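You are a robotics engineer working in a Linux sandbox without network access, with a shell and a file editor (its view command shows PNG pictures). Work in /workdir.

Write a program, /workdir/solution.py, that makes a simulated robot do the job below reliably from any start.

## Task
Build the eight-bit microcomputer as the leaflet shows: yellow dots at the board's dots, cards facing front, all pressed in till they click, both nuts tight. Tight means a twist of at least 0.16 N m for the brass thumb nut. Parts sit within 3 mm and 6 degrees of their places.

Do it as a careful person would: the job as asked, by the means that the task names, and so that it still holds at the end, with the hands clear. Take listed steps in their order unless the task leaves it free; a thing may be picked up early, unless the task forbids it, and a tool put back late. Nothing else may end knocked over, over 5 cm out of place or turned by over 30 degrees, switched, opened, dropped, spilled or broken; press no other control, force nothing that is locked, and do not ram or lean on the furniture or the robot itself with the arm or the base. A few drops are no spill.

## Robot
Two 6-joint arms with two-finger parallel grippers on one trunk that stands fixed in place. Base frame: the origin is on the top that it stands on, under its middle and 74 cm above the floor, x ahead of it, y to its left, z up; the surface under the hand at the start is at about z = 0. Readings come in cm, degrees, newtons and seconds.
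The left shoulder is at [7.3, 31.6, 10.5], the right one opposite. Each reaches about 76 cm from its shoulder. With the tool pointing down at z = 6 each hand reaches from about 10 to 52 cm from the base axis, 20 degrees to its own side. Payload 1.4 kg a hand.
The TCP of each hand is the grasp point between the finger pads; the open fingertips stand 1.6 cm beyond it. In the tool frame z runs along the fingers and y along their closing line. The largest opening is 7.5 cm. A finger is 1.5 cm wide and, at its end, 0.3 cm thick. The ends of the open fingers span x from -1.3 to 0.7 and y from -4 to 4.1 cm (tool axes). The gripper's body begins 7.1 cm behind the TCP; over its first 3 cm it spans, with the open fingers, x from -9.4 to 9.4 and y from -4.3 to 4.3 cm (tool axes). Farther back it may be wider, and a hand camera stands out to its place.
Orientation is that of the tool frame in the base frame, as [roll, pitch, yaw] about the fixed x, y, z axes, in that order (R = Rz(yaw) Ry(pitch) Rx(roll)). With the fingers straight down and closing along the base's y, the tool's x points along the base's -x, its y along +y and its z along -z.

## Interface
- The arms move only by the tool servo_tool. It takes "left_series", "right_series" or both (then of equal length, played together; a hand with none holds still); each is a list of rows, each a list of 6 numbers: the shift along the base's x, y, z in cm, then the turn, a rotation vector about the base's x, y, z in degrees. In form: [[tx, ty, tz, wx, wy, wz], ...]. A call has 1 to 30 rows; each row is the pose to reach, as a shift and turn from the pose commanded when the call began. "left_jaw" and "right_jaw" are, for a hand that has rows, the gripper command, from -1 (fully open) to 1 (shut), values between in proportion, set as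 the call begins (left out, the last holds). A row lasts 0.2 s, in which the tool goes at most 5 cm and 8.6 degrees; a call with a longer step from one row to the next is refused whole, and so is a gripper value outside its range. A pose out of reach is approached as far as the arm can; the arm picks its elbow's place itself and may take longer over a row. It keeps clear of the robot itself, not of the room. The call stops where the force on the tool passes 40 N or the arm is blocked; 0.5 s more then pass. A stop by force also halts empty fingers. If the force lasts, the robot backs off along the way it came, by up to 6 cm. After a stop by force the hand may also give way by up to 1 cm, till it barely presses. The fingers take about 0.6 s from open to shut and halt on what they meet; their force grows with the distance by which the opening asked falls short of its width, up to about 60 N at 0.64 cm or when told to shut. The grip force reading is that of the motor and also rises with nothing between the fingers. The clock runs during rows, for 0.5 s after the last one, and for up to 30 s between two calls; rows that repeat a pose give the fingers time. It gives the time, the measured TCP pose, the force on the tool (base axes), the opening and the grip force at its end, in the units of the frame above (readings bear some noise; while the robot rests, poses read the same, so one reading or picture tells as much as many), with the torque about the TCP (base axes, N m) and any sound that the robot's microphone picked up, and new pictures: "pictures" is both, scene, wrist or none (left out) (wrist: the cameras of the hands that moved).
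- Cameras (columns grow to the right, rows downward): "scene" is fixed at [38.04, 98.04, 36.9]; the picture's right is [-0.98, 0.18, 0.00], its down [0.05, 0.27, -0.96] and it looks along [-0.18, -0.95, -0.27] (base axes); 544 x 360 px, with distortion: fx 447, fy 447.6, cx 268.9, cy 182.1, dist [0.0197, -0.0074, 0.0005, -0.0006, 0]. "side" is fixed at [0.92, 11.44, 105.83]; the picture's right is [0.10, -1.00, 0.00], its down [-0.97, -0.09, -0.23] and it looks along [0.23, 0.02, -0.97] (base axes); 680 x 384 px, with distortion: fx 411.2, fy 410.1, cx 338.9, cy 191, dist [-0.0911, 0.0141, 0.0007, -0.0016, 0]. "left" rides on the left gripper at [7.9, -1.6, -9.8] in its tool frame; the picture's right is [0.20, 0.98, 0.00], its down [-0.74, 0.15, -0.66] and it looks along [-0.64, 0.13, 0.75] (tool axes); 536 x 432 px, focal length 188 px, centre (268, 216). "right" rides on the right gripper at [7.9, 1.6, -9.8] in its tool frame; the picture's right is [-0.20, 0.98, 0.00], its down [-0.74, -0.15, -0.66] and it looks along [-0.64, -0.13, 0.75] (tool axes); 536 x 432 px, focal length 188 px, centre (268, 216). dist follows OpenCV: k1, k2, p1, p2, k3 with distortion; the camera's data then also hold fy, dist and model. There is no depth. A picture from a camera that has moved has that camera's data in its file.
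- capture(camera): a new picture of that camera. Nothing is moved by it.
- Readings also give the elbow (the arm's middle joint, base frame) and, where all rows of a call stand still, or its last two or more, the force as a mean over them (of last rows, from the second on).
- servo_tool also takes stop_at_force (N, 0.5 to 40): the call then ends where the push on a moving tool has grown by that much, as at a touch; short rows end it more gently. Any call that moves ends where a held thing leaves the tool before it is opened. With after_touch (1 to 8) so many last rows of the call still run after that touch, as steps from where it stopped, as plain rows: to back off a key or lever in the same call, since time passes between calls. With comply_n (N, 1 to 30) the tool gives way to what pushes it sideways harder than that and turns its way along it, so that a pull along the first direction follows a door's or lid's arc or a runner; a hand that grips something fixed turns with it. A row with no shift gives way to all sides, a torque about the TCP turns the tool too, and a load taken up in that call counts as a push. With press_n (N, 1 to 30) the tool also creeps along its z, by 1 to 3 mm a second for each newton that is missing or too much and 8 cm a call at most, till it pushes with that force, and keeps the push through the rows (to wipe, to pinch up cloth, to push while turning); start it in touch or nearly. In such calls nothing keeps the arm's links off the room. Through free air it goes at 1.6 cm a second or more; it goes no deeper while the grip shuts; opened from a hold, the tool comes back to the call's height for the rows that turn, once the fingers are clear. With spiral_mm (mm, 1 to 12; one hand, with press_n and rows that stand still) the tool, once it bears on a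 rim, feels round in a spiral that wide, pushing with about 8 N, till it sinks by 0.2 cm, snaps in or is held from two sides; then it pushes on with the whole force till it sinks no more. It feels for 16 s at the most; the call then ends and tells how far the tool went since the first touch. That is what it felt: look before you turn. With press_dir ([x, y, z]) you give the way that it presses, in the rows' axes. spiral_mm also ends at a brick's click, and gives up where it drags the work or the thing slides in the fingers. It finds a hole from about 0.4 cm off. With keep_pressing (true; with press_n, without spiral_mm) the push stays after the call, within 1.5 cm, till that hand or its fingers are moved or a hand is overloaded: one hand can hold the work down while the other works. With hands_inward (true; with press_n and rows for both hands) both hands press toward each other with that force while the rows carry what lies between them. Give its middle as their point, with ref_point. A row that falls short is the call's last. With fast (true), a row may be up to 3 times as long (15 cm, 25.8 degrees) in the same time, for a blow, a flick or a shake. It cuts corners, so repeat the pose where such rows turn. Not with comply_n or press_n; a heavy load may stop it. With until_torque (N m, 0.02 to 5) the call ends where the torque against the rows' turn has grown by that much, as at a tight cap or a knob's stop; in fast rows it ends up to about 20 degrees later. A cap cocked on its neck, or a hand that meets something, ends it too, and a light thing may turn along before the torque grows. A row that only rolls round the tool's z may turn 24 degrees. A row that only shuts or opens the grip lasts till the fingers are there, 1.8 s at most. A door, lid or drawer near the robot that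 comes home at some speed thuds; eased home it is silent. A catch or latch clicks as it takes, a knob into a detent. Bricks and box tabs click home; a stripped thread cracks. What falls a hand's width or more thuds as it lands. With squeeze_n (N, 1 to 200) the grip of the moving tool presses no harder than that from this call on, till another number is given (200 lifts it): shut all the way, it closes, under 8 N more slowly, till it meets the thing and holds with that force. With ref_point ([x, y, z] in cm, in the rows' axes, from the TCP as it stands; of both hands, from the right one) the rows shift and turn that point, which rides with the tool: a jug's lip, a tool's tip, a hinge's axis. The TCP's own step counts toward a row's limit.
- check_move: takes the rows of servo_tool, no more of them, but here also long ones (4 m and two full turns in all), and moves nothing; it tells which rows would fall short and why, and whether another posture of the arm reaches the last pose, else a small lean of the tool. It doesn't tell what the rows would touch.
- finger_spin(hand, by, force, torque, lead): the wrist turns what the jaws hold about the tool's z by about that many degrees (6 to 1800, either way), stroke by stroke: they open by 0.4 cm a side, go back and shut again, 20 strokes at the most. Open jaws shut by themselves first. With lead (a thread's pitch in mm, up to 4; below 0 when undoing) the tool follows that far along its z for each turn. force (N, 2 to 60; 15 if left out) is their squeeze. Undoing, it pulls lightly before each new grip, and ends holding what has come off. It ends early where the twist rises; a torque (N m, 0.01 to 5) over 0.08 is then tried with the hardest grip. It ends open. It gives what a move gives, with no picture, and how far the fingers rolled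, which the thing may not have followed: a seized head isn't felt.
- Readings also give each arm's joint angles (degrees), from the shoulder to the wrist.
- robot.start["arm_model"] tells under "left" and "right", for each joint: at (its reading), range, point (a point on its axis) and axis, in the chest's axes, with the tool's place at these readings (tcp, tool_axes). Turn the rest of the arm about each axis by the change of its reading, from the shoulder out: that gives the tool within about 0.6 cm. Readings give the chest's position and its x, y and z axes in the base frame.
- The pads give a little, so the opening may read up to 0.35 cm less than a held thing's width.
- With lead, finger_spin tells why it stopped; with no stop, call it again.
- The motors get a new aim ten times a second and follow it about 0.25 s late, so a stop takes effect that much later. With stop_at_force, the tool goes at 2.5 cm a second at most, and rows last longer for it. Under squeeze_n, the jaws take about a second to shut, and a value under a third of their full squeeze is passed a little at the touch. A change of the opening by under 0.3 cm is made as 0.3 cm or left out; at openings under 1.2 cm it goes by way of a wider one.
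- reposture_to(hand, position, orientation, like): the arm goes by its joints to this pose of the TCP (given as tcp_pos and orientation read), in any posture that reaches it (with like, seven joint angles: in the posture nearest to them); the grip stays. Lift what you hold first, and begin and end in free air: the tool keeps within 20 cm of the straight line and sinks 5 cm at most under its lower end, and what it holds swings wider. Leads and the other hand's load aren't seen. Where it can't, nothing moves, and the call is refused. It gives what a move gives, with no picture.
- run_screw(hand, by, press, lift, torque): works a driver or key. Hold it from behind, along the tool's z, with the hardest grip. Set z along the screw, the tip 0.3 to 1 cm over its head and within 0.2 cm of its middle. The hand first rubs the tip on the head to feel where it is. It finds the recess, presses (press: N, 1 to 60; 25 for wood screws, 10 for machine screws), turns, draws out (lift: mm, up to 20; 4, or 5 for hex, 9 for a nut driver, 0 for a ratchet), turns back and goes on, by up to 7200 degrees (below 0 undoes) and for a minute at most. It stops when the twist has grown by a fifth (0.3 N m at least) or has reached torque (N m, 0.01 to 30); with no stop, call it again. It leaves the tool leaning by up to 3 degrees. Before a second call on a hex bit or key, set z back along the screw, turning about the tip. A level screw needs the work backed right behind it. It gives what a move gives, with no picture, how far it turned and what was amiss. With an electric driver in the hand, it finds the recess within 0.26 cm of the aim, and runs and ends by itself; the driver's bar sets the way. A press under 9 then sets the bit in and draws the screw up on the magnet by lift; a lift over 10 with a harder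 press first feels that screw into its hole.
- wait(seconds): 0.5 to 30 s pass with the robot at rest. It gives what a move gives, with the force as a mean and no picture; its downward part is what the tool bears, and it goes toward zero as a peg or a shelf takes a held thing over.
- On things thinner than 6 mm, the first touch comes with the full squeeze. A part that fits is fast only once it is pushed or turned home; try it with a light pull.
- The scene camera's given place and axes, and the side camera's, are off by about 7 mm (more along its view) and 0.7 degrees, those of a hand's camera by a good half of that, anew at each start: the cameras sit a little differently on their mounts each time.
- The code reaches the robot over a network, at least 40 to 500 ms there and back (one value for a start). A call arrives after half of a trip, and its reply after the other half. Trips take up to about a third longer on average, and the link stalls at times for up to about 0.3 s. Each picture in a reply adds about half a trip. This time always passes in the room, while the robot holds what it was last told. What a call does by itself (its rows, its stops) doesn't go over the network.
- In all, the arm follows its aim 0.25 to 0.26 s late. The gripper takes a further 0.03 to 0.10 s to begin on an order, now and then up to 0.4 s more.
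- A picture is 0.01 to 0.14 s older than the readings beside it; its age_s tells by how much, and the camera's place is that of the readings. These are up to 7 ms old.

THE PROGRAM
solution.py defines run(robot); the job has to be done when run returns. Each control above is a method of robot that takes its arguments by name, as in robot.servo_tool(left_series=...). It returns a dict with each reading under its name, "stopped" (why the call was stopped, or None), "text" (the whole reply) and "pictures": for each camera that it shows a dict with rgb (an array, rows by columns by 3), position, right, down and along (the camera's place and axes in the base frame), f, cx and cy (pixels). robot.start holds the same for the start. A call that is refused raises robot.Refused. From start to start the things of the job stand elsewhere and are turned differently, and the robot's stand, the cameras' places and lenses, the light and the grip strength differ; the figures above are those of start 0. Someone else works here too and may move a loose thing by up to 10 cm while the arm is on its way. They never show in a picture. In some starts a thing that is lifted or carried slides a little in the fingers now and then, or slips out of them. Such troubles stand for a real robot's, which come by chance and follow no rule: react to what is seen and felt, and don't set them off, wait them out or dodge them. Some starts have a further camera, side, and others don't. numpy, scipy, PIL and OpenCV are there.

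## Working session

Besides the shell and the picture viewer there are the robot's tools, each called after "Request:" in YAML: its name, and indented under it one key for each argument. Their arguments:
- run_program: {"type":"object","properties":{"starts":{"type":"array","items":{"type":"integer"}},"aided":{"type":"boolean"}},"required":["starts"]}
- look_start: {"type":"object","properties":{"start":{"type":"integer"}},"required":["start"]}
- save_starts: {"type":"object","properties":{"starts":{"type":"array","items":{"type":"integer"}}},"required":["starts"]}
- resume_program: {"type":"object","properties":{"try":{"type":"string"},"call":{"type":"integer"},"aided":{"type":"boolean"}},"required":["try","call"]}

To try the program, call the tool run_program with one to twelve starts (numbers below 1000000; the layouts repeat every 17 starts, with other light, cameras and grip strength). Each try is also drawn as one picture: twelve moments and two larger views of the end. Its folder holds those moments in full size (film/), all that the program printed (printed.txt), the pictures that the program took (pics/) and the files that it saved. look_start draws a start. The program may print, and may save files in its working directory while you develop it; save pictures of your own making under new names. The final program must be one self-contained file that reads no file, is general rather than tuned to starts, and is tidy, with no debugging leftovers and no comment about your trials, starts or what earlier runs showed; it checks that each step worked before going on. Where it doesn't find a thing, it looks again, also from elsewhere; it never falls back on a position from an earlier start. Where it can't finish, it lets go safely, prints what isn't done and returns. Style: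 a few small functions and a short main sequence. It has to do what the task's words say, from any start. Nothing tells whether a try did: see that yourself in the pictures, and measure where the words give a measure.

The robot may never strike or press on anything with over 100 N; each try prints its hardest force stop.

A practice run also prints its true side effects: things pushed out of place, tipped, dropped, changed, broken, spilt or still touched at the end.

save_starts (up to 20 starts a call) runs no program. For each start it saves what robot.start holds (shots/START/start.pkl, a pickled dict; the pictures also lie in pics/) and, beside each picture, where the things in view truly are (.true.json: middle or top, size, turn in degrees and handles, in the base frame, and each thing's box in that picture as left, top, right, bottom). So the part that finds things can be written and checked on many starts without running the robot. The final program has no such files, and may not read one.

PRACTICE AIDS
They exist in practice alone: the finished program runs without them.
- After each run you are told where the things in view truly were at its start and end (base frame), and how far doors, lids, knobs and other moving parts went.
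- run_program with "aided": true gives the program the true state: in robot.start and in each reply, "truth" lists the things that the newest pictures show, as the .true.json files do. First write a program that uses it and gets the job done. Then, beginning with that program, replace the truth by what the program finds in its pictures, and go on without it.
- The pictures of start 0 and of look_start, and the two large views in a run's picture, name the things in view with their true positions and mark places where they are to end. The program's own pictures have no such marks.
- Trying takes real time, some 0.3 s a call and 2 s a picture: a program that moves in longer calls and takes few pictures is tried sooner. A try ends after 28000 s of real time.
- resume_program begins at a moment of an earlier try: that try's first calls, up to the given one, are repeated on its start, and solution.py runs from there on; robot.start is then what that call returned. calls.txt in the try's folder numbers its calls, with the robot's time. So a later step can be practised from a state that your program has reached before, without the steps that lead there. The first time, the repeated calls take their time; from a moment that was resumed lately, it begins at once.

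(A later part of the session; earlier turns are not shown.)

```bash
cd /workdir; cat src/e_bench.py src/g_skills.py
```

```text
# ---------------------------------------------------------------- the bench: where things are, and ways between them

HAND = np.vstack([grid(np.linspace(-9.4, 9.4, 9), np.linspace(-4.3, 4.3, 5), [-7.1, -10]),
                  grid([-9.4, -4.4, 1], [-6, 6], [-11, -15]), grid([10.5], [-3, 3], [-9, -12])])
BODY = np.array([[[-9.4, -4.3, -15]], [[9.4, 4.3, -7.1]]])
PARKED = {"left": np.array([45, -3, 93, 80, 90, 0.0]), "right": np.array([-45, -3, 93, 80, 90, 0.0])}
# The least quality of a stand's fit, the least worth of a part's, and the quality that is good enough to learn from.
SEEN, FAINT, CLEAR = {"board": 0.22, "tray": 0.17, "rack": 0.15}, {"chip": 0.11, "card": 0.13, "nut": 0.11, "bar": 0.12}, 0.28
Fit = namedtuple("Fit", "worth quality pose")


def best(fits):
    return max(fits, key=lambda fit: fit.worth, default=Fit(0, 0, None))


class Bench:
    """The arms and the things of the job."""

    def __init__(self, robot):
        # A Kalman filter's state: ten errors of each arm, then x, y and yaw of each stand.
        self.state = np.zeros(29)
        self.spread = np.diag(np.array(([2.5] * 6 + [1, 1, 3, 3]) * 2 + [30] * 9) ** 2.0)
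        self.arms = [Arm(robot, side, self.state[10 * k:10 * k + 10]) for k, side in enumerate(SHOULDERS)]
        self.board, self.tray, self.parts = make_board(), make_tray(), make_parts()
        self.rack = Rack([part for part in self.parts if part.kind == "card"])
        self.stands = [self.board, self.tray, self.rack]

    def learn(self, arm, stand, seen):
        """Refines an arm's errors from a stand, which lies flat on the table, as its camera saw it."""
        a, s = 10 * (arm.side == "right") + np.arange(10), 20 + 3 * self.stands.index(stand) + np.arange(3)

        def miss(state):
            tool = chain(arm.side, arm.read + arm.skew(arm.read, state[a]))[-1]
            return split(inv(tool) @ flat(*state[s]) @ inv(arm.mount @ seen))

        T = arm.camera @ seen
        self.spread[s, s] += [0.003, 0.003, 0.02]
        for _ in range(2):
            J = np.zeros((6, 29))
            for k in np.r_[a, s]:
                J[:, k] = (miss(self.state + 0.01 * np.eye(29)[k]) - miss(self.state)) / 0.01
            total = J @ self.spread @ J.T + np.diag([0.2, 0.2, 0.2, 0.6, 0.6, 0.6]) ** 2
            error = miss(self.state)
            if error @ inv(total) @ error < 40 and self.spread[s[0], s[0]] < 100:
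                break
            self.state[s], self.spread[s], self.spread[:, s] = [*T[:2, 3], yaw_of(T)], 0, 0
            self.spread[s, s] = 99
        else:
            return
        gain = self.spread @ J.T @ inv(total)
        self.state -= gain @ error
        self.spread -= gain @ J @ self.spread

    def known(self):
        return [thing for thing in self.stands + self.parts if thing.local is not None]

    def distance(self, points, skip=()):
        """How far points are from the robot's post and shoulders and from all known things but these."""
        shoulders = [np.maximum(norm(points[:, :2] - at[:2], axis=1) - 4.5, points[:, 2] - 15) for at in SHOULDERS.values()]
        things = [thing.distance(points) for thing in self.known() if thing not in skip]
        return np.min([norm(points[:, :2], axis=1) - 2] + shoulders + things, 0)

    def scene(self, thing, T):
        """The model of a thing at T with the parts on it, among the other things."""
        own, others = list(thing.solids), []
        for other in self.known():
            if other.host is thing:
                own += moved(other.solids, other.local)
            elif other is not thing and norm(other.pose[:3, 3] - T[:3, 3]) < 22:
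                others += moved(other.solids, inv(T) @ other.pose)
        return Model(own, thing.step, others)

    def sight(self, arm, thing, places, slack, tries=1, ground=TABLE, reaches=WIDE, pivot=np.eye(4)):
        """Fits of a thing to the arm's picture, from those of the places where its colours agree best."""
        hidden = arm.hidden(moved(arm.held.solids, arm.held.local) if arm.held not in (None, thing) else [])
        poses, fits = inv(arm.camera) @ places, []
        ends = np.hstack([places[:, :2] @ [*corner, 1] for corner in (thing.lows.min(0), thing.highs.max(0))])
        scores = thing.likeness(arm.image, hidden, poses, ground)
        if thing is self.tray:
            scores *= np.mean([part.likeness(arm.image, hidden, poses @ part.local, None, 0.4)
                               for part in self.parts if part.host is thing] or [1], 0)
        for k in promising(scores, ends, tries, 5 * thing.step):
            T, quality = track(arm.image, hidden, self.scene(thing, places[k]), poses[k], slack, reaches, pivot)
            fits.append(Fit(thing.likeness(arm.image, hidden, T[None], ground)[0] * quality ** 0.5, quality, arm.camera @ T))
        return fits

    def see_stand(self, arm, stand, reach=0):
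        """Fits a stand to the arm's picture. With reach, it may be that far off, and the arm's errors are learnt."""
        slack, pivot = np.array([0.4, 0.4, 0.3, 0.7, 0.7, 1]) * (4 if reach else 1), inv(stand.pose) @ pose(arm.pose[:3, 3])
        fits = [fit._replace(worth=1.15 * fit.worth) for fit in self.sight(arm, stand, stand.pose[None], slack, pivot=pivot)]
        for far, tries in ((reach, 3), (2.5 * reach, 8)) if reach else ():
            places = around(stand.pose, far, 0.6, steps(1.5 * far, 4))
            fits += self.sight(arm, stand, places, slack, tries, reaches=WIDEST, pivot=pivot)
            fits = [fit for fit in fits if fit.quality > SEEN[stand.name] + 0.08 * (norm((fit.pose - stand.pose)[:3, 3]) > 2)]
            if best(fits).quality > CLEAR:
                break
        fit = best(fits)
        if fit.quality < SEEN[stand.name]:
            return False
        seen = inv(arm.camera) @ fit.pose
        if reach and fit.quality > CLEAR:
            self.learn(arm, stand, seen)
        stand.put(arm.camera @ seen)
        return True

    def see_part(self, arm, part, reach=0, rise=0.003):
        """Fits a part at rest to the arm's picture. It may be off by reach, and by rise in its height."""
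        slack, ground = part.slack(rise), {None: TABLE, self.tray: BEIGE}.get(part.host)
        turns = [0] if part.kind == "nut" else steps(5 + 5 * reach, 2 if part.kind == "bar" else 5)
        if reach and part.kind == "chip":
            turns = np.r_[turns, turns + 180]
        reaches = WIDE if reach and part.kind == "bar" else NARROW
        fits = self.sight(arm, part, part.pose[None], slack, 1, ground, reaches)
        fits += self.sight(arm, part, around(part.pose, reach or 0.45, 0.15, turns), slack, 3, ground, reaches)
        if part.kind in ("chip", "nut"):
            marked = cv2.dilate(yellow(arm.image), np.ones((9, 9), np.uint8))
            fits = [fit for fit in fits if norm(split(inv(part.pose) @ fit.pose) / [1, 1, 1, 9, 9, 9]) < 1.2
                    or sample(marked, pixels(apply(inv(arm.camera) @ fit.pose, [[part.mark]])))]
        fit = best(fit for fit in fits if fit.quality > 0.13)
        if fit.worth > FAINT[part.kind]:
            part.put(fit.pose, part.host)
        return fit.worth > FAINT[part.kind]

    def see_held(self, arm):
        """Fits the held part where it may have slid between the pads. A card, seen edge-on, tells nothing."""
        part, slack = arm.held, (0.3, 0.02, 0.003, 0.03, 0.03, 0.3)
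        if part.kind != "card":
            pads = part.pads()
            slides = part.pose @ pads @ flat(steps(1, 0.1), 0) @ inv(pads)
            stays, moves = (best(self.sight(arm, part, places, slack, 2, None, NARROW, pads)) for places in (part.pose[None], slides))
            fit = moves if moves.worth > 1.15 * stays.worth else stays
            if fit.quality > 0.15:
                part.put(fit.pose, arm)

    def clearance(self, arm, q, gap, skip=()):
        """How far the hand, and what it holds, would stay from everything else at these joint readings."""
        tool = arm.tool_at(q)
        tips = [low + (high - low) * k for low, high, _ in fingers(gap) for k in (-0.5, 0, 0.35, 0.7, 1)]
        load = [apply(arm.held.local, arm.held.model.points[::5])] if arm.held else []
        points = apply(tool, np.vstack([HAND] + tips + load))
        before_leaflet = (52 + 0.5 * points[:, 2] - points[:, 0])[points[:, 2] > 3]
        peaks = [outside(apply(inv(tool) @ thing.pose, thing.peaks), *BODY).min() for thing in self.known() if thing is not arm.held]
        return min(points[:, 2].min(), points[:len(HAND), 2].min() - 3, before_leaflet.min(),
                   self.distance(points, [arm.held, *skip]).min(), *peaks)

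    def rise(self, arm, q, level):
        """A way straight up till the lowest point is at that level, leaning the hand where the wrist ends."""
        tool = arm.tool_at(q)
        foot = (tool @ arm.held.local)[:3, 3] if arm.held else apply(tool, FINGERTIP)
        axis, path, lean = apply(flat(0, 0, q[0]), [0, 1, 0]), [q], 0
        for height in np.linspace(0, level - foot[2], int(max(level - foot[2], 0) / 1.5) + 2)[1:] * (level > foot[2]):
            for lean in sorted(np.arange(-60, 61, 2), key=lambda a: abs(a - lean)):
                q = arm.solve(up(height) @ pose(foot, axis * lean) @ pose(-foot) @ tool)
                if room(q) > 1.5:
                    path.append(q)
                    break
        return path

    def make_way(self, arm=None):
        """Parks every arm but this one."""
        for other in self.arms:
            if other is not arm and np.abs(other.read - PARKED[other.side]).max() > 8:
                other.travel(self.way(other, PARKED[other.side]))

    def travel(self, arm, goal):
        self.make_way(arm)
        arm.travel(self.way(arm, goal))

    def way(self, arm, goal):
        """The lowest way to joint readings that is clear."""
        ways = []
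        enough = min(1.5, *(self.clearance(arm, q, arm.gap) - 0.3 for q in (arm.read, goal)))
        for level in (0, 4, 6.5, 9.5, 12, 15, 19):
            out, home = self.rise(arm, arm.read, level), self.rise(arm, goal, level)[::-1]
            path = out[1:] + arm.between(out[-1], home[0], 2) + home[1:]
            ways.append((min(self.clearance(arm, q, arm.gap) for q in path), path))
            if ways[-1][0] >= enough:
                break
        clear, path = max(ways, key=lambda way: way[0])
        if clear < min(enough, 0.3):
            raise Setback("no clear way for the %s arm" % arm.side)
        return path


# ---------------------------------------------------------------- picking and placing

TILTS = [tilt for tilt in range(-45, 46, 5) if tilt]


def hindrance(bench, arm, part, T):
    """What it costs to have the open hand round a part at the tool pose T; endless if something is in its way."""
    mates = [card for card in bench.rack.cards if card.host is part.host is bench.rack]
    if bench.clearance(arm, arm.solve(up(0.3) @ T), part.width + 1.2, [part, *mates]) < 0.1:
        return np.inf
    bench.make_way(arm)
    return arm.hindrance(T)


def free_spots(bench, part):
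    """Poses on the table, between the arms, where a part may be set down."""
    spots = flat(*grid(np.arange(17, 45, 3), np.arange(-18, 28, 3), range(0, 360, 30)).T)
    outline = part.model.points[::9] * [1, 1, 0] + [0, 0, 0.5]
    return [T for T in spots if norm(T[:2, 3] - SHOULDERS["left"][:2]) > 16 and bench.distance(apply(T, outline), [part]).min() > 2.5]


def swivels(bench, card):
    """Poses to which a card may be turned together with its rack, which must stay near its own place."""
    rack, poses = bench.rack, []
    for T in around(card.pose, 0, 1, steps(21, 7)):
        after = T @ inv(card.local)
        change = split(inv(rack.home) @ after)
        if norm(change[:2]) < 3.5 and abs(change[5]) < 23 and bench.distance(apply(after, rack.model.points), [rack, *rack.cards]).min() > 0.5:
            poses.append(T)
    return poses


def patch(T):
    return tuple(T[:2, 3] // 6)


def plan(bench, part):
    """The arm and grasp for a part, and where it goes: None for its seat, or a spot to take it anew."""
    spots = swivels(bench, part) if part.host is bench.rack else [] if part.kind == "card" else free_spots(bench, part)
    places = np.array([part.pose, *(bench.board.pose @ part.seat @ flat(0, 0, part.turns)), *spots, part.pose])
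    seats, between = slice(1, 1 + len(part.turns)), slice(1 + len(part.turns), None)
    detour = (60 if part.kind == "card" else 25) + 0.1 * norm(places[between, :2, 3] - part.pose[:2, 3], axis=1)
    detour += [15 * part.failed[patch(T)] for T in places[between]]
    keys = list(product(bench.arms, part.yaws, (1.5, 5, -4) if part.kind == "bar" else (0,), TILTS))
    holds = [(arm, hold(part.height, yaw, tilt, back)) for arm, yaw, back, tilt in keys]
    effort = np.array([abs(tilt) * (0.5 + abs(tilt) / 40) + 10 * (abs(back) > 2) + 6 * part.failed[arm, yaw, back, tilt]
                       for arm, yaw, back, tilt in keys])
    costs, checked = np.array([arm.strain(places @ grasp, max(2.5, part.depth + 1.5)) for arm, grasp in holds]), set()
    while True:
        take, give = effort + costs[:, 0], costs[:, seats].min(1)
        there, onward = take[:, None] + costs[:, between], (effort + give)[:, None] + costs[:, between]
        via = there.min(0) + onward.min(0) + detour
        first = last = np.argmin(take + give)
        if (take + give)[first] <= via.min():
            stop = []
        else:
            stop = [between.start + via.argmin()]
            first, last = there[:, via.argmin()].argmin(), onward[:, via.argmin()].argmin()
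        legs = [(first, 0), (last, 1 + costs[last, seats].argmin())] + [(k, place) for k in (first, last) for place in stop]
        if max(costs[leg] for leg in legs) == np.inf:
            raise Setback("no arm can bring the %s to its place" % part.name)
        if checked.issuperset(legs):
            part.chosen = keys[max(first - 1, 0):first + 2] + [patch(places[place]) for place in stop]
            return *holds[first], places[stop[0]] if stop else None
        k, place = next(leg for leg in legs if leg not in checked)
        checked.add((k, place))
        costs[k, place] += hindrance(bench, holds[k][0], part, places[place] @ holds[k][1])


def easiest(bench, arm, part, T, lift):
    """Of the ways in which the held part may lie at T, the one that suits the arm best."""
    spins = flat(0, 0, part.turns)
    tools = T @ spins @ inv(part.local)
    cramped = [bench.clearance(arm, arm.solve(up(lift) @ tool), arm.gap) < 0.3 for tool in tools]
    return spins[np.argmin(arm.strain(tools, lift) + 0.05 * np.abs(joints_for(arm.side, tools)[:, 5]) + 99 * np.array(cramped))]


def hover(bench, arm, T, height):
    foot = (T @ arm.held.local)[2, 3] if arm.held else apply(T, FINGERTIP)[2]
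    bench.travel(arm, bench.rise(arm, arm.solve(T), foot + height)[-1])


def correct_height(arm, part, rise):
    """Puts a part higher or lower, on the line along which the arm's camera saw it."""
    way = part.pose[:3, 3] - arm.camera[:3, 3]
    part.put(pose(way * rise / way[2]) @ part.pose, part.host)


def look_at(bench, arm, part, reach=0, afresh=True):
    """Takes a picture and fits a part at rest, after its stand. A card is where its stand puts it."""
    arm.snap()
    seen = afresh and part.host and bench.see_stand(arm, part.host, reach)
    if part.kind != "card":
        doubt = 0.5 if part.kind == "bar" and afresh else 0.3 if part.host is bench.board else 0.003
        seen = bench.see_part(arm, part, reach * (0.4 if seen else 0.8), doubt)
    elif seen and reach and part.host is bench.rack:
        sort_cards(arm, bench.rack, 0.3)
    if not seen:
        raise Setback("the %s is not where it should be" % part.name)


def approach(bench, arm, part, grasp):
    """Brings the open fingers over a part; false if it lies so differently that the grasp may no longer suit."""
    hover(bench, arm, part.pose @ grasp, 4)
    arm.jaws(part.width + 1.8)
    before = part.pose
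    look_at(bench, arm, part, 3)
    change = split(inv(before) @ part.pose)
    return norm(change[:3]) < 2.5 and norm(change[3:]) < 15


def feel_ground(arm, part):
    """Touches the ground on both sides of a part, which tells its height better than a picture."""
    arm.lower(part.top + 1)
    error = arm.lowest() - part.pose[2, 3]
    if abs(error) > (1.2 if part.host is None else 0.8):
        raise Setback("the fingers don't meet the ground beside the %s" % part.name)
    correct_height(arm, part, error)


def grip(bench, arm, part, grasp):
    """Steers the open fingers round a part and shuts them."""
    def offset():
        return split(inv(part.pose @ grasp @ pose(FINGERTIP)) @ arm.pose @ pose(FINGERTIP))

    over, grounded = part.top - part.height + 0.3, part.host is None or part.host is bench.tray and part.height < 0.9
    arm.go(up(over + 0.9) @ part.pose @ grasp)
    look_at(bench, arm, part)
    arm.settle(up(over) @ part.pose @ grasp, FINGERTIP, 0.2)
    if grounded:
        feel_ground(arm, part)
    for _ in range(3):
        arm.settle(part.pose @ grasp, FINGERTIP, 0.08)
        look_at(bench, arm, part, afresh=not grounded)
        if norm(offset()[:3]) < 0.15:
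            break
    arm.push(0)
    arm.jaws(0, 30 if part.kind == "chip" else 60)
    if abs(arm.gap - part.width) > 0.3:
        raise Setback("the fingers missed the %s" % part.name)
    off = offset() * [1, 0, 1, 0, 1, 0]
    part.put(arm.pose @ inv(grasp @ pose(FINGERTIP) @ pose(off[:3], off[3:]) @ pose(-FINGERTIP)), arm)
    arm.held = part


def let_go(arm, host):
    part = arm.held
    arm.push(0)
    arm.held = None
    part.put(part.pose, host)
    arm.jaws(part.width + 1.2)
    arm.go(up(part.top - part.height + 1.1) @ arm.pose, 1)


def set_down(bench, arm, host, spot):
    """Sets the held part down at a pose on a stand, or on the table; a card is felt into its groove."""
    part, height = arm.held, max(0.6, arm.held.depth + 0.3)
    spot = spot @ easiest(bench, arm, part, host.pose @ spot if host else spot, 2.5)

    def place():
        return host.pose @ spot if host else spot

    hover(bench, arm, place() @ inv(part.local), 2.5)
    for aside in sorted(steps(0.3, 0.075), key=abs):
        if host:
            arm.snap()
            bench.see_stand(arm, host, 0 if aside else 3)
        arm.settle(place() @ pose([0, aside, height]) @ inv(part.local), part.local[:3, 3], 0.1)
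        arm.lower(height + 0.8)
        if part.kind != "card" or (part.pose - place())[2, 3] < 0.4:
            break
        arm.go(up(0.8) @ arm.pose, 1)
    let_go(arm, host)
    part.local = spot if part.kind == "card" else flat(*part.local[:2, 3], yaw_of(part.local), spot[2, 3])


def swivel(bench, arm, slot, spot):
    """Turns the rack a little by the card that the hand grips in it."""
    card = arm.held
    arm.go(spot @ inv(card.local), 0.5)
    bench.rack.put(card.pose @ inv(slot))
    let_go(arm, bench.rack)
    card.local = slot


def pick_up(bench, arm, part):
    """Lifts a gripped part; one that can't be drawn from its seat is fast."""
    host, place = part.source
    try:
        arm.go(up(1.5) @ arm.pose, 1)
    except Slip:
        part.fast |= host is bench.board and norm((place - part.seat)[:2, 3]) < 0.4
        raise


def fetch(bench, part):
    """Gets a part into a hand that can fit it, by way of a better place if need be."""
    for count in range(6):
        arm, grasp, spot = plan(bench, part)
        if not approach(bench, arm, part, grasp) or not count and arm.hindrance(part.pose @ grasp):
            continue
        part.source = part.host, part.local
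        grip(bench, arm, part, grasp)
        if part.fast:
            return let_go(arm, bench.board)
        if spot is not None and part.source[0] is bench.rack:
            swivel(bench, arm, part.source[1], pose(part.pose[:3, 3] - spot[:3, 3]) @ spot)
            continue
        pick_up(bench, arm, part)
        if spot is None:
            return
        set_down(bench, arm, None, spot)
    raise Setback("the %s can't be handed over" % part.name)
```

```bash
cd /workdir; cat src/h_fitting.py; cat dev.py
```

```text
# ---------------------------------------------------------------- fitting

# Where a part is tried in turn, in units of its play: along the way it may slide in the pads, and along their closing line.
FEELING = [(0, 0), (0, 0), (1, 0), (-1, 0), (0, 1), (0, -1), (2, 0), (-2, 0), (1, 1), (-1, -1), (1, -1), (-1, 1), (3, 0), (-3, 0)]


def look_at_board(bench, arm, reach=0, watch=True):
    arm.snap()
    if not bench.see_stand(arm, bench.board, reach) and not bench.see_stand(arm, bench.board, 3):
        raise Setback("the board is not where it was")
    if arm.held and watch:
        bench.see_held(arm)


def offset_from(bench, part, T):
    """Where a part is from a pose on the board."""
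    return (inv(bench.board.pose) @ part.pose)[:3, 3] - T[:3, 3]


def land(bench, arm, T, height, within, watch=True):
    """Steers the held part to that height over a pose on the board and lets it down lightly."""
    part = arm.held
    arm.go(bench.board.pose @ up(height + 0.7) @ T @ inv(part.local), 1)
    look_at_board(bench, arm, 0, watch)
    for _ in range(4):
        arm.settle(bench.board.pose @ up(height) @ T @ inv(part.local), part.local[:3, 3], within / 2)
        look_at_board(bench, arm, 0, watch)
        if norm(offset_from(bench, part, T)[:2]) < within:
            break
    arm.lower(offset_from(bench, part, T)[2] + 0.6)
    arm.push(part.nudge, part.local[:3, 3])
    look_at_board(bench, arm, 0, watch)
    return offset_from(bench, part, T)


def lift(arm, height):
    arm.push(0)
    arm.go(up(height) @ arm.pose, 1)


def gauge(bench, arm, mouth):
    """Sets the held part on solid ground beside its seat, which tells how high it sits in the fingers."""
    part = arm.held
    rests = [pose(np.multiply(part.rest, [side, -np.sign(mouth[1, 3]), 1])) @ mouth for side in (1, -1)]
    rest = min(rests, key=lambda T: arm.hindrance(bench.board.pose @ T @ inv(part.local)))
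    arm.go(bench.board.pose @ up(1.3 - part.rest[2]) @ rest @ inv(part.local), 1)
    error = land(bench, arm, rest, 0.6, 0.2)[2]
    if abs(error) > 0.85:
        raise Setback("the %s sits badly in the fingers" % part.name)
    correct_height(arm, part, -error)
    lift(arm, 1 - part.rest[2])


def insert(bench, arm, part):
    """Steers the held part over its seat and feels about till it has entered; gives the seat."""
    seat = part.seat @ easiest(bench, arm, part, bench.board.pose @ part.seat, part.depth + 1.5)
    mouth, gauged = up(part.depth) @ seat, None
    hover(bench, arm, bench.board.pose @ mouth @ inv(part.local), 2.5)
    look_at_board(bench, arm, 3)
    for _ in range(8):
        if gauged is None:
            gauge(bench, arm, mouth)
            gauged = part.local
        aside = (mouth @ part.pads())[:3, :2] @ FEELING[part.landings % len(FEELING)] * part.play
        part.landings += 1
        miss = land(bench, arm, pose(aside) @ mouth, 0.3, 0.09, watch=part.kind != "bar")  # its holes blend with the studs
        slid = max(norm((part.local - gauged)[:3, 3]) - 0.1, 0)
        if part.fast or (miss[2] < -part.entry - slid * (slid > 0.1) and norm(miss[:2]) < 0.45):
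            return seat
        gauged = None if slid > 0.1 else gauged
        lift(arm, 0.8 - min(miss[2], 0))
    raise Setback("the %s does not enter" % part.name)


def press_home(arm, part, point, most):
    """Presses harder and harder till it clicks, or the arm feels that much."""
    for force in range(10, most + 8, 3):
        arm.push(force, point)
        if part.fast or arm.force > most:
            break
    arm.push(0)


def press_top(bench, arm, part):
    """Presses on the middle of a part that stands in its seat, with the lower corners of the fingertips."""
    corner = min(([x, 0, FINGERTIP[2]] for x in (-0.56, 0.71)), key=lambda point: apply(arm.pose, point)[2])
    arm.jaws(np.clip(part.width / 2 - 0.4, 0, 1.2))
    for _ in range(3):
        look_at_board(bench, arm)
        above = apply(bench.board.pose @ part.seat, [0, 0, part.top + part.depth + 0.45])
        T = pose(above - apply(arm.pose, corner)) @ arm.pose
        if norm(T[:3, 3] - arm.pose[:3, 3]) < 0.15:
            break
        arm.settle(T, corner, 0.08)
    arm.lower(1.2)
    press_home(arm, part, corner, 29)
    arm.go(up(1.5) @ arm.pose, 1)
    if not part.fast:
        raise Setback("the %s did not click" % part.name)


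def strokes(bench, part):
    """The arm, and the tool poses in the board's frame, for the longest clockwise stroke on a nut."""
    options = []
    for arm in bench.arms:
        for tilt in range(-35, 36, 5):
            tools = np.array([part.seat @ hold(0.5, -yaw, tilt) for yaw in range(0, 720, TURN)])
            free = room(joints_for(arm.side, bench.board.pose @ up(0.5) @ tools) - arm.errors[:6]) > 5
            for run in np.split(np.arange(len(free)), np.flatnonzero(~free)):
                if len(run) > 6:
                    options.append((min(len(run), 38) * 0.9 ** (abs(tilt) / 5 + 5 * part.failed[arm]), arm, tools[run[1:38]]))
    for limit in (1, np.inf):
        for _, arm, tools in sorted(options, key=lambda option: -option[0]):
            if all(hindrance(bench, arm, part, bench.board.pose @ T) < limit for T in [*tools[::6], tools[-1]]):
                return arm, tools
    raise Setback("no arm can turn the %s" % part.name)


def stroke(bench, arm, part, tools):
    """Grips a nut, turns it through the tool poses or till it resists, and opens; true if it resisted."""
    arm.settle(bench.board.pose @ tools[0], FINGERTIP, 0.1)
    look_at_board(bench, arm)
    path = np.array([arm.solve(bench.board.pose @ T) for T in tools])
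    arm.follow(path[:1])
    arm.jaws(0, 50)
    part.fast = abs(arm.gap - part.width) < 0.3
    if not part.fast:
        raise Setback("the %s is not on its stud" % part.name)
    with suppress(Slip):
        arm.follow(path[1:], until_torque=0.25)
        for q in path[norm(path - arm.read, axis=1).argmin() + 1:]:
            if arm.twist < TIGHT:
                arm.follow([q])
    twist, reached = arm.twist, norm(path - arm.read, axis=1).argmin()
    part.turned += TURN * reached
    arm.push(0)
    arm.jaws(3.6)
    arm.follow(path[reached::-1])
    return twist >= TIGHT


def tighten(bench, part):
    """Runs a nut down its thread, till two grips in a row feel well over the twist that is asked."""
    arm, tools = strokes(bench, part)
    part.chosen, tight = [arm], 0
    hover(bench, arm, bench.board.pose @ tools[0], 2)
    arm.jaws(3.6)
    look_at_board(bench, arm, 3)
    for _ in range(2 * THREAD // (TURN * len(tools)) + 5):
        tight = (tight + 1) * stroke(bench, arm, part, tools) * (part.turned > THREAD)
        if tight == 2:
            return arm.go(up(1.8) @ arm.pose, 1)
    raise Setback("the %s does not get tight" % part.name)


def place(bench, arm, part):
    """Puts the held part into its seat and presses it home: through the grip, then from above."""
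    seat = insert(bench, arm, part)
    if part.kind == "bar":
        arm.lower(offset_from(bench, part, seat)[2] + 0.4)
        arm.push(part.nudge, part.local[:3, 3])
        if offset_from(bench, part, seat)[2] > 0.35:
            raise Setback("the bar does not go down")
    if part.clicks and not part.fast:
        press_home(arm, part, part.local[:3, 3], 15 if part.kind == "chip" else 25)
    let_go(arm, bench.board)
    part.local = seat
    if part.clicks and not part.fast:
        press_top(bench, arm, part)


def fit(bench, part):
    if not part.fast and part.host not in bench.arms:
        fetch(bench, part)
    if not part.fast:
        place(bench, part.host, part)
    part.host, part.local = bench.board, part.seat
    if part.kind == "nut":
        tighten(bench, part)
    part.done = True


# ---------------------------------------------------------------- the job

def back_off(bench, arm):
    """Frees a hand and lifts it; a part that has slipped from its fingers lies somewhere below."""
    if arm.held and (arm.held.fast or arm.gap < arm.held.width - 0.4):
        arm.held.put(arm.held.pose)
        arm.held = None
    with suppress(OutOfReach):
        if not arm.held and arm.gap < 6:
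            arm.jaws(arm.gap + 1.2)
        if arm.lowest() < 14:
            arm.follow(bench.rise(arm, arm.read, arm.lowest() + 3.5), 1)
    arm.resync()


def by_seat(bench, part):
    """Looks whether a part that was last known near its seat lies in it or close by."""
    last = part.host, part.local
    if norm((part.pose - bench.board.pose @ part.seat)[:2, 3]) < 5:
        view = look_toward(bench, (bench.board.pose @ part.seat)[:3, 3], 17)
        bench.see_stand(view, bench.board, 3)
        part.host, part.local = bench.board, up(0.5 * part.depth) @ part.seat
        if bench.see_part(view, part, 1.5, 0.5 * part.depth):
            if part.kind == "card":
                part.local = up(0.5 * part.depth) @ part.seat
            return True
    part.host, part.local = last
    return False


def locate(bench, part):
    """Finds a part again that is not where it was thought to be."""
    if part.kind != "chip" and part.host is not bench.rack and by_seat(bench, part):
        return
    if part.kind == "bar":
        part.put(flat(*part.pose[:2, 3], yaw_of(part.pose)))
        find(bench, part)
    elif part.kind == "card":
        if part.host is None:
            part.host, part.local = part.source
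        find(bench, part.host)
    else:
        nearby = part.pose[:3, 3] * [1, 1, 0] + [[0, 0, 0], *grid([-6, 6], [-6, 6], [0])]
        find_loose(bench, [part], [*nearby, *apply(bench.tray.pose, OVER_TRAY[:2])])


def recover(bench, part, attempt):
    """After a setback, finds out again where things are, and has the part ready for a new try."""
    for arm in bench.arms:
        back_off(bench, arm)
    part.failed.update(part.chosen)
    if part.fast:
        part.host, part.local = bench.board, part.seat
        find(bench, bench.board)
    elif part.host in bench.arms:
        find(bench, bench.board)
        if part.source[0] is not bench.board and (part.kind != "card" or attempt == 4):
            set_down(bench, part.host, *part.source)
    else:
        locate(bench, part)


def persist(bench, part):
    """Fits a part, with a few new tries where something goes wrong."""
    for arm in bench.arms:
        arm.work = part
    for attempt in range(10):
        try:
            if attempt:
                recover(bench, part, attempt)
            return fit(bench, part)
        except Setback as setback:
            last = setback
    raise last


def withdraw(bench):
    """Puts back what is still held and takes both hands clear."""
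    for arm in bench.arms:
        back_off(bench, arm)
        if arm.held:
            set_down(bench, arm, *arm.held.source)
    bench.make_way()


def run(robot):
    bench = Bench(robot)
    try:
        survey(bench)
        for part in bench.parts:
            persist(bench, part)
    except (Setback, robot.Refused) as setback:
        print("Stopped: %s. Not fitted: %s." % (setback, ", ".join(part.name for part in bench.parts if not part.done)))
    try:
        withdraw(bench)
    except (Setback, robot.Refused) as setback:
        print("The hands are not parked: %s." % setback)
import sys,pickle,time,os,traceback,zlib
sys.path.insert(0,'/workdir')
import prog
from prog import *
np.set_printoptions(precision=2,suppress=True,linewidth=200)
LOG=open('log.txt','w');ROBOT=[None];N=[0];LAST={};T0=time.time()
def now(): return getattr(ROBOT[0],'_n',1)-1+N[0]
def say(*a): print('[%s]'%now(),*[str(x).replace('np.float64','') for x in a],file=LOG,flush=True)
def wrap(cls,name):
    def deco(f):
        old=getattr(cls,name)
        setattr(cls,name,lambda *a,**k:f(old,*a,**k));return f
    return deco
@wrap(Arm,'note')
def _(old,s,o):
    old(s,o);ROBOT[0]=s.robot;s.F=np.array(o[s.side+'_ft_force']);s.M=np.array(o[s.side+'_wrist_torque']);s.t=o['time'];s.ff=o[s.side+'_finger_force']
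    extra=[l for l in o['text'].split('\n') if not any(l.startswith(x) for x in('time','left_','right_','chest','left joints','right joints','truth','stops so','stopped'))]
    if (extra or o['stopped']) and o is not s.robot.start: say('  !!',o['stopped'],extra)
Arm.__getstate__=lambda s:{k:v for k,v in s.__dict__.items() if k not in('robot','image')}
Arm.__copy__=lambda s:(lambda c:(c.__dict__.update(s.__dict__),c)[1])(Arm.__new__(Arm))
@wrap(Arm,'snap')
def _(old,s):
    robot=s.robot;got=[]
    class Spy:
        def capture(_,**k): got.append(robot.capture(**k));return got[0]
    s.robot=Spy();old(s);s.robot=robot;s.n=now();s.truth=got[0].get('truth')
    LAST.setdefault('snaps',[]).append(dict(n=s.n,side=s.side,read=s.read,gap=s.gap,mount=s.mount,gain=s.gain,errors=s.errors.copy(),truth=s.truth,held=s.held and (s.held.name,s.held.local)))
def draw(image,hidden,model,T,z=2,crop=(0,0,536,262)):
    im=cv2.resize(np.ascontiguousarray(image.astype(np.uint8)[...,::-1]),None,fx=z,fy=z,interpolation=cv2.INTER_CUBIC)
    pts,out,step=model.edges(T,hidden)
    if len(pts):
        uv,n,w=nearest_edges(image,T,pts,out,step,1);r=((uv-pixels(apply(T,pts)))*n).sum(1);w=w/(1+(r/.45)**2)**2
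        for p,k in zip((pixels(apply(T,pts))+.5)*z-.5,w): cv2.circle(im,tuple(int(round(a*16)) for a in p),10,(255,255,0) if k>.3 else (0,0,255),-1,cv2.LINE_AA,4)
    return im[crop[1]*z:crop[3]*z,crop[0]*z:crop[2]*z][::-1,::-1]
@wrap(prog,'track')
def _(old,image,hidden,model,start,*a):
    T,q=old(image,hidden,model,start,*a);LAST['track']=(image,hidden,model,T);LAST['q']=q;return T,q
def dump(tag,z=2,crop=(0,0,536,262)):
    cv2.imwrite('%04d_%s.jpg'%(now(),tag.replace(' ','_')),draw(*LAST['track'],z=z,crop=crop),[1,88])
def _keep(arm,thing): LAST.setdefault('fits',[]).append(dict(n=arm.n,side=arm.side,name=thing.name,T=LAST['track'][3],q=LAST['q'],on={p.name:p.local for p in BENCH[0].parts if p.host is thing},host=getattr(thing.host,'name',None) or getattr(thing.host,'side',None)))
BENCH=[None]
@wrap(Arm,'settle')
def _(old,s,T,point,*a,**k):
    n=now();r=old(s,T,point,*a,**k);say('   settle',now()-n,apply(s.pose,point)-apply(T,point),split(inv(T)@s.pose)[3:],'bias',s.bias);return r
@wrap(Arm,'push')
def _(old,s,F,*a):
    P=s.pose;r=old(s,F,*a)
    if F: say('   push',F,s.F,apply(s.pose,FINGERTIP)-apply(P,FINGERTIP))
@wrap(Arm,'jaws')
def _(old,s,gap,*a):
    old(s,gap,*a)
    if gap==0: say('   grip',s.gap,s.ff)
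@wrap(Arm,'follow')
def _(old,s,path,*a,**k):
    old(s,path,*a,**k)
    if k or (len(path)==1 and s.gap<2.5 and not s.held): say('   turn',s.twist,s.aim-s.read,s.gap)
@wrap(prog,'plan')
def _(old,b,part):
    t=time.time();r=old(b,part);g=r[1];say(' plan',part.name,r[0].side,'tilt %.0f'%np.degrees(np.arccos(-g[2,2])),r[0].solve(part.pose@g),None if r[2] is None else split(r[2]),'%.1fs'%(time.time()-t));return r
@wrap(prog,'strokes')
def _(old,b,part):
    r=old(b,part);say(' strokes',r[0].side,len(r[1])*6,'tilt %.0f'%np.degrees(np.arccos(-r[1][0][2,2])));return r
@wrap(prog,'stroke')
def _(old,b,arm,part,tools):
    r=old(b,arm,part,tools);say('  stroke',r,part.turned);return r
for name in('insert','press_top','tighten','set_down','grip','gauge','swivel','recover','locate','withdraw'):
    wrap(prog,name)(lambda old,*a,name=name:(say(' '+name),old(*a))[1])
@wrap(prog,'fit')
def _(old,b,part):
    BENCH[0]=b;save(b);say('FIT',part.name,'real %.0f cpu %.0f'%(time.time()-T0,time.process_time()))
    try: return old(b,part)
    except Setback as e: say('SETBACK',e);raise
@wrap(prog,'recover')
def _(old,b,part,*a):
    try: return old(b,part,*a)
    except Setback as e: say('SETBACK in recover',e);raise
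@wrap(prog,'best')
def _(old,fits):
    r=old(fits);LAST['best']=r;return r
def note_fit(arm,thing,kind):
    f=LAST['best']
    LAST.setdefault('fits',[]).append(dict(n=arm.n,side=arm.side,name=thing.name,kind=kind,T=inv(arm.camera)@thing.pose,q=f.quality,w=f.worth,on={p.name:p.local for p in BENCH[0].parts if p.host is thing},host=getattr(thing.host,'name',None) or getattr(thing.host,'side',None)))
@wrap(Bench,'see_stand')
def _(old,b,arm,stand,reach=0):
    BENCH[0]=b;P=stand.pose;r=old(b,arm,stand,reach);f=LAST['best'];note_fit(arm,stand,'stand')
    say('    see',stand.name,'' if r else 'NOT','w %.2f q %.2f'%f[:2],reach or '',split(inv(P)@stand.pose));return r
@wrap(Bench,'see_part')
def _(old,b,arm,part,*a):
    P=part.pose;r=old(b,arm,part,*a);f=LAST['best'];note_fit(arm,part,'part')
    say('    see',part.name,'' if r else 'NOT','w %.2f q %.2f'%f[:2],split(inv(P)@part.pose)[[0,1,2,5]]);return r
@wrap(Bench,'see_held')
def _(old,b,arm):
    part=arm.held;P=part.pose;old(b,arm);f=LAST['best'];note_fit(arm,part,'held')
    tr=true_rel(getattr(arm,'truth',None),part);e=split(inv(b.board.pose@part.seat)@part.pose)
    say('    held','w %.2f q %.2f'%f[:2],'moved %.2f'%norm((part.pose-P)[:3,3]),'rel',e[[0,1,2,5]],'true',tr)
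@wrap(prog,'land')
def _(old,b,arm,T,*a,**k):
    r=old(b,arm,T,*a,**k);say('  landed',(T-arm.held.seat)[:3,3],'miss',r,'true',true_rel(getattr(arm,'truth',None),arm.held));return r
@wrap(prog,'correct_height')
def _(old,arm,part,rise): say('  height %.2f'%rise);old(arm,part,rise)
@wrap(Arm,'hindrance')
def _(old,s,T):
    robot=s.robot;got=[]
    class Spy:
        def check_move(_,**k): got.append(robot.check_move(**k));return got[0]
    s.robot=Spy();r=old(s,T);s.robot=robot
    if r or 'short' in got[0]['text']: say('   hindrance',s.side,s.solve(T),r,got[0]['text'][:200])
    return r
@wrap(prog,'by_seat')
def _(old,b,part):
    r=old(b,part);say('  by_seat',r,split(inv(b.board.pose@part.seat)@part.pose));return r
@wrap(prog,'line_up')
def _(old,b,view,guess):
    r=old(b,view,guess);say('  line_up %.2f/%.2f'%r[:2],split(inv(guess)@r.pose),[round(c.local[1,3]/4.2) for c in b.rack.cards]);return r
@wrap(Arm,'listen')
def _(old,s,o):
    old(s,o)
    if 'heard' in o['text'] and s.side+'_tcp_pos' not in o: say('  !! heard in capture',o['text'][-60:])
@wrap(Bench,'sight')
def _(old,b,arm,thing,places,slack,tries=1,*a,**k):
    r=old(b,arm,thing,places,slack,tries,*a,**k)
    if tries==5: say('  confirm',thing.name,['%.2f/%.2f'%f[:2] for f in r],split(max(r,key=lambda f:f.worth).pose) if r else '')
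    return r
@wrap(Arm,'calibrate')
def _(old,s,views): old(s,views);say('mount',s.side,split(s.mount@inv(MOUNTS[s.side])),'gain',s.gain)
@wrap(prog,'facing')
def _(old,view,card):
    r=old(view,card)
    if r: say('    facing',card.name,'%.2f'%r)
    return r
@wrap(prog,'find_loose')
def _(old,b,parts,points):
    old(b,parts,points)
    for p in parts: say('  found',p.name,getattr(p.host,'name',None),split(p.local)[[0,1,2,5]])
@wrap(prog,'survey')
def _(old,b):
    BENCH[0]=b;old(b);say('SURVEYED',[split(t.pose)[[0,1,5]] for t in b.stands+[b.parts[12]]],[round(c.local[1,3],1) for c in b.rack.cards])
def save(b,name='state'): open('%s_%d.pkl'%(name,now()),'wb').write(zlib.compress(pickle.dumps(b)))
def finish():
    pickle.dump({k:LAST.get(k) for k in('snaps','fits')},open('data.pkl','wb'));say('END real %.0f cpu %.0f'%(time.time()-T0,time.process_time()))
def load(f):
    b=pickle.loads(zlib.decompress(open('/workdir/runs/'+f,'rb').read()))
    for k,a in enumerate(b.arms): a.errors=b.state[10*k:10*k+10]
    return b
def resume(robot,f):
    b=load(f);N[0]=int(f[:-4].split('_')[-1])
    for a in b.arms: a.robot=robot;a.note(robot.start)
    return b
LAY=pickle.load(open('/workdir/layouts.pkl','rb'))
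def layout(robot):
    B=[t for t in robot.start['truth'] if 'main' in t['name']][0]
    return min(range(17),key=lambda k:norm(np.array([t for t in LAY[k] if 'main' in t['name']][0]['centre'])-B['centre']))
def cheat(b,lay):
    L=LAY[lay]
    g=lambda n:[flat(*t['centre'][:2],t['yaw'],t['foot_top_z'][0]) for t in L if n in t['name']]
    b.board.put(g('main')[0]);b.tray.put(g('processor')[0]@flat(3.09,-4.77,0,-.4));b.rack.put(g('red c')[0]@flat(0,.12,0,-.8))
    src=[g('processor')[0],*g('memory'),g('window')[0],g('timer')[0],g('clock')[0],g('relay')[0]]+[g(c[0].split()[0]+' c')[0]@pose([0,.12,0],[2.3,0,0]) for c in CARDS]+g('bar')+g('nut')
    for p,T in zip(b.parts,src): p.put(T,dict(chip=b.tray,nut=b.tray,card=b.rack,bar=None)[p.kind])
def true_rel(truth,part):
    B=[t for t in truth or [] if 'main' in t['name']]
    if not B: return None
    S=flat(*B[0]['centre'][:2],B[0]['yaw'])@part.seat
    w=part.name.split();key=w[0]+' c' if part.kind=='card' else w[-2] if w[-1]=='chip' else w[-1]
    C=[t for t in truth if key in t['name']]
    if not C: return None
    c=min(C,key=lambda t:norm(t['centre'][:2]-S[:2,3]))
    return np.r_[apply(inv(S),[*c['centre'][:2],c['foot_top_z'][0]]),(c['yaw']-B[0]['yaw']+180)%360-180,c['tilt']]
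```

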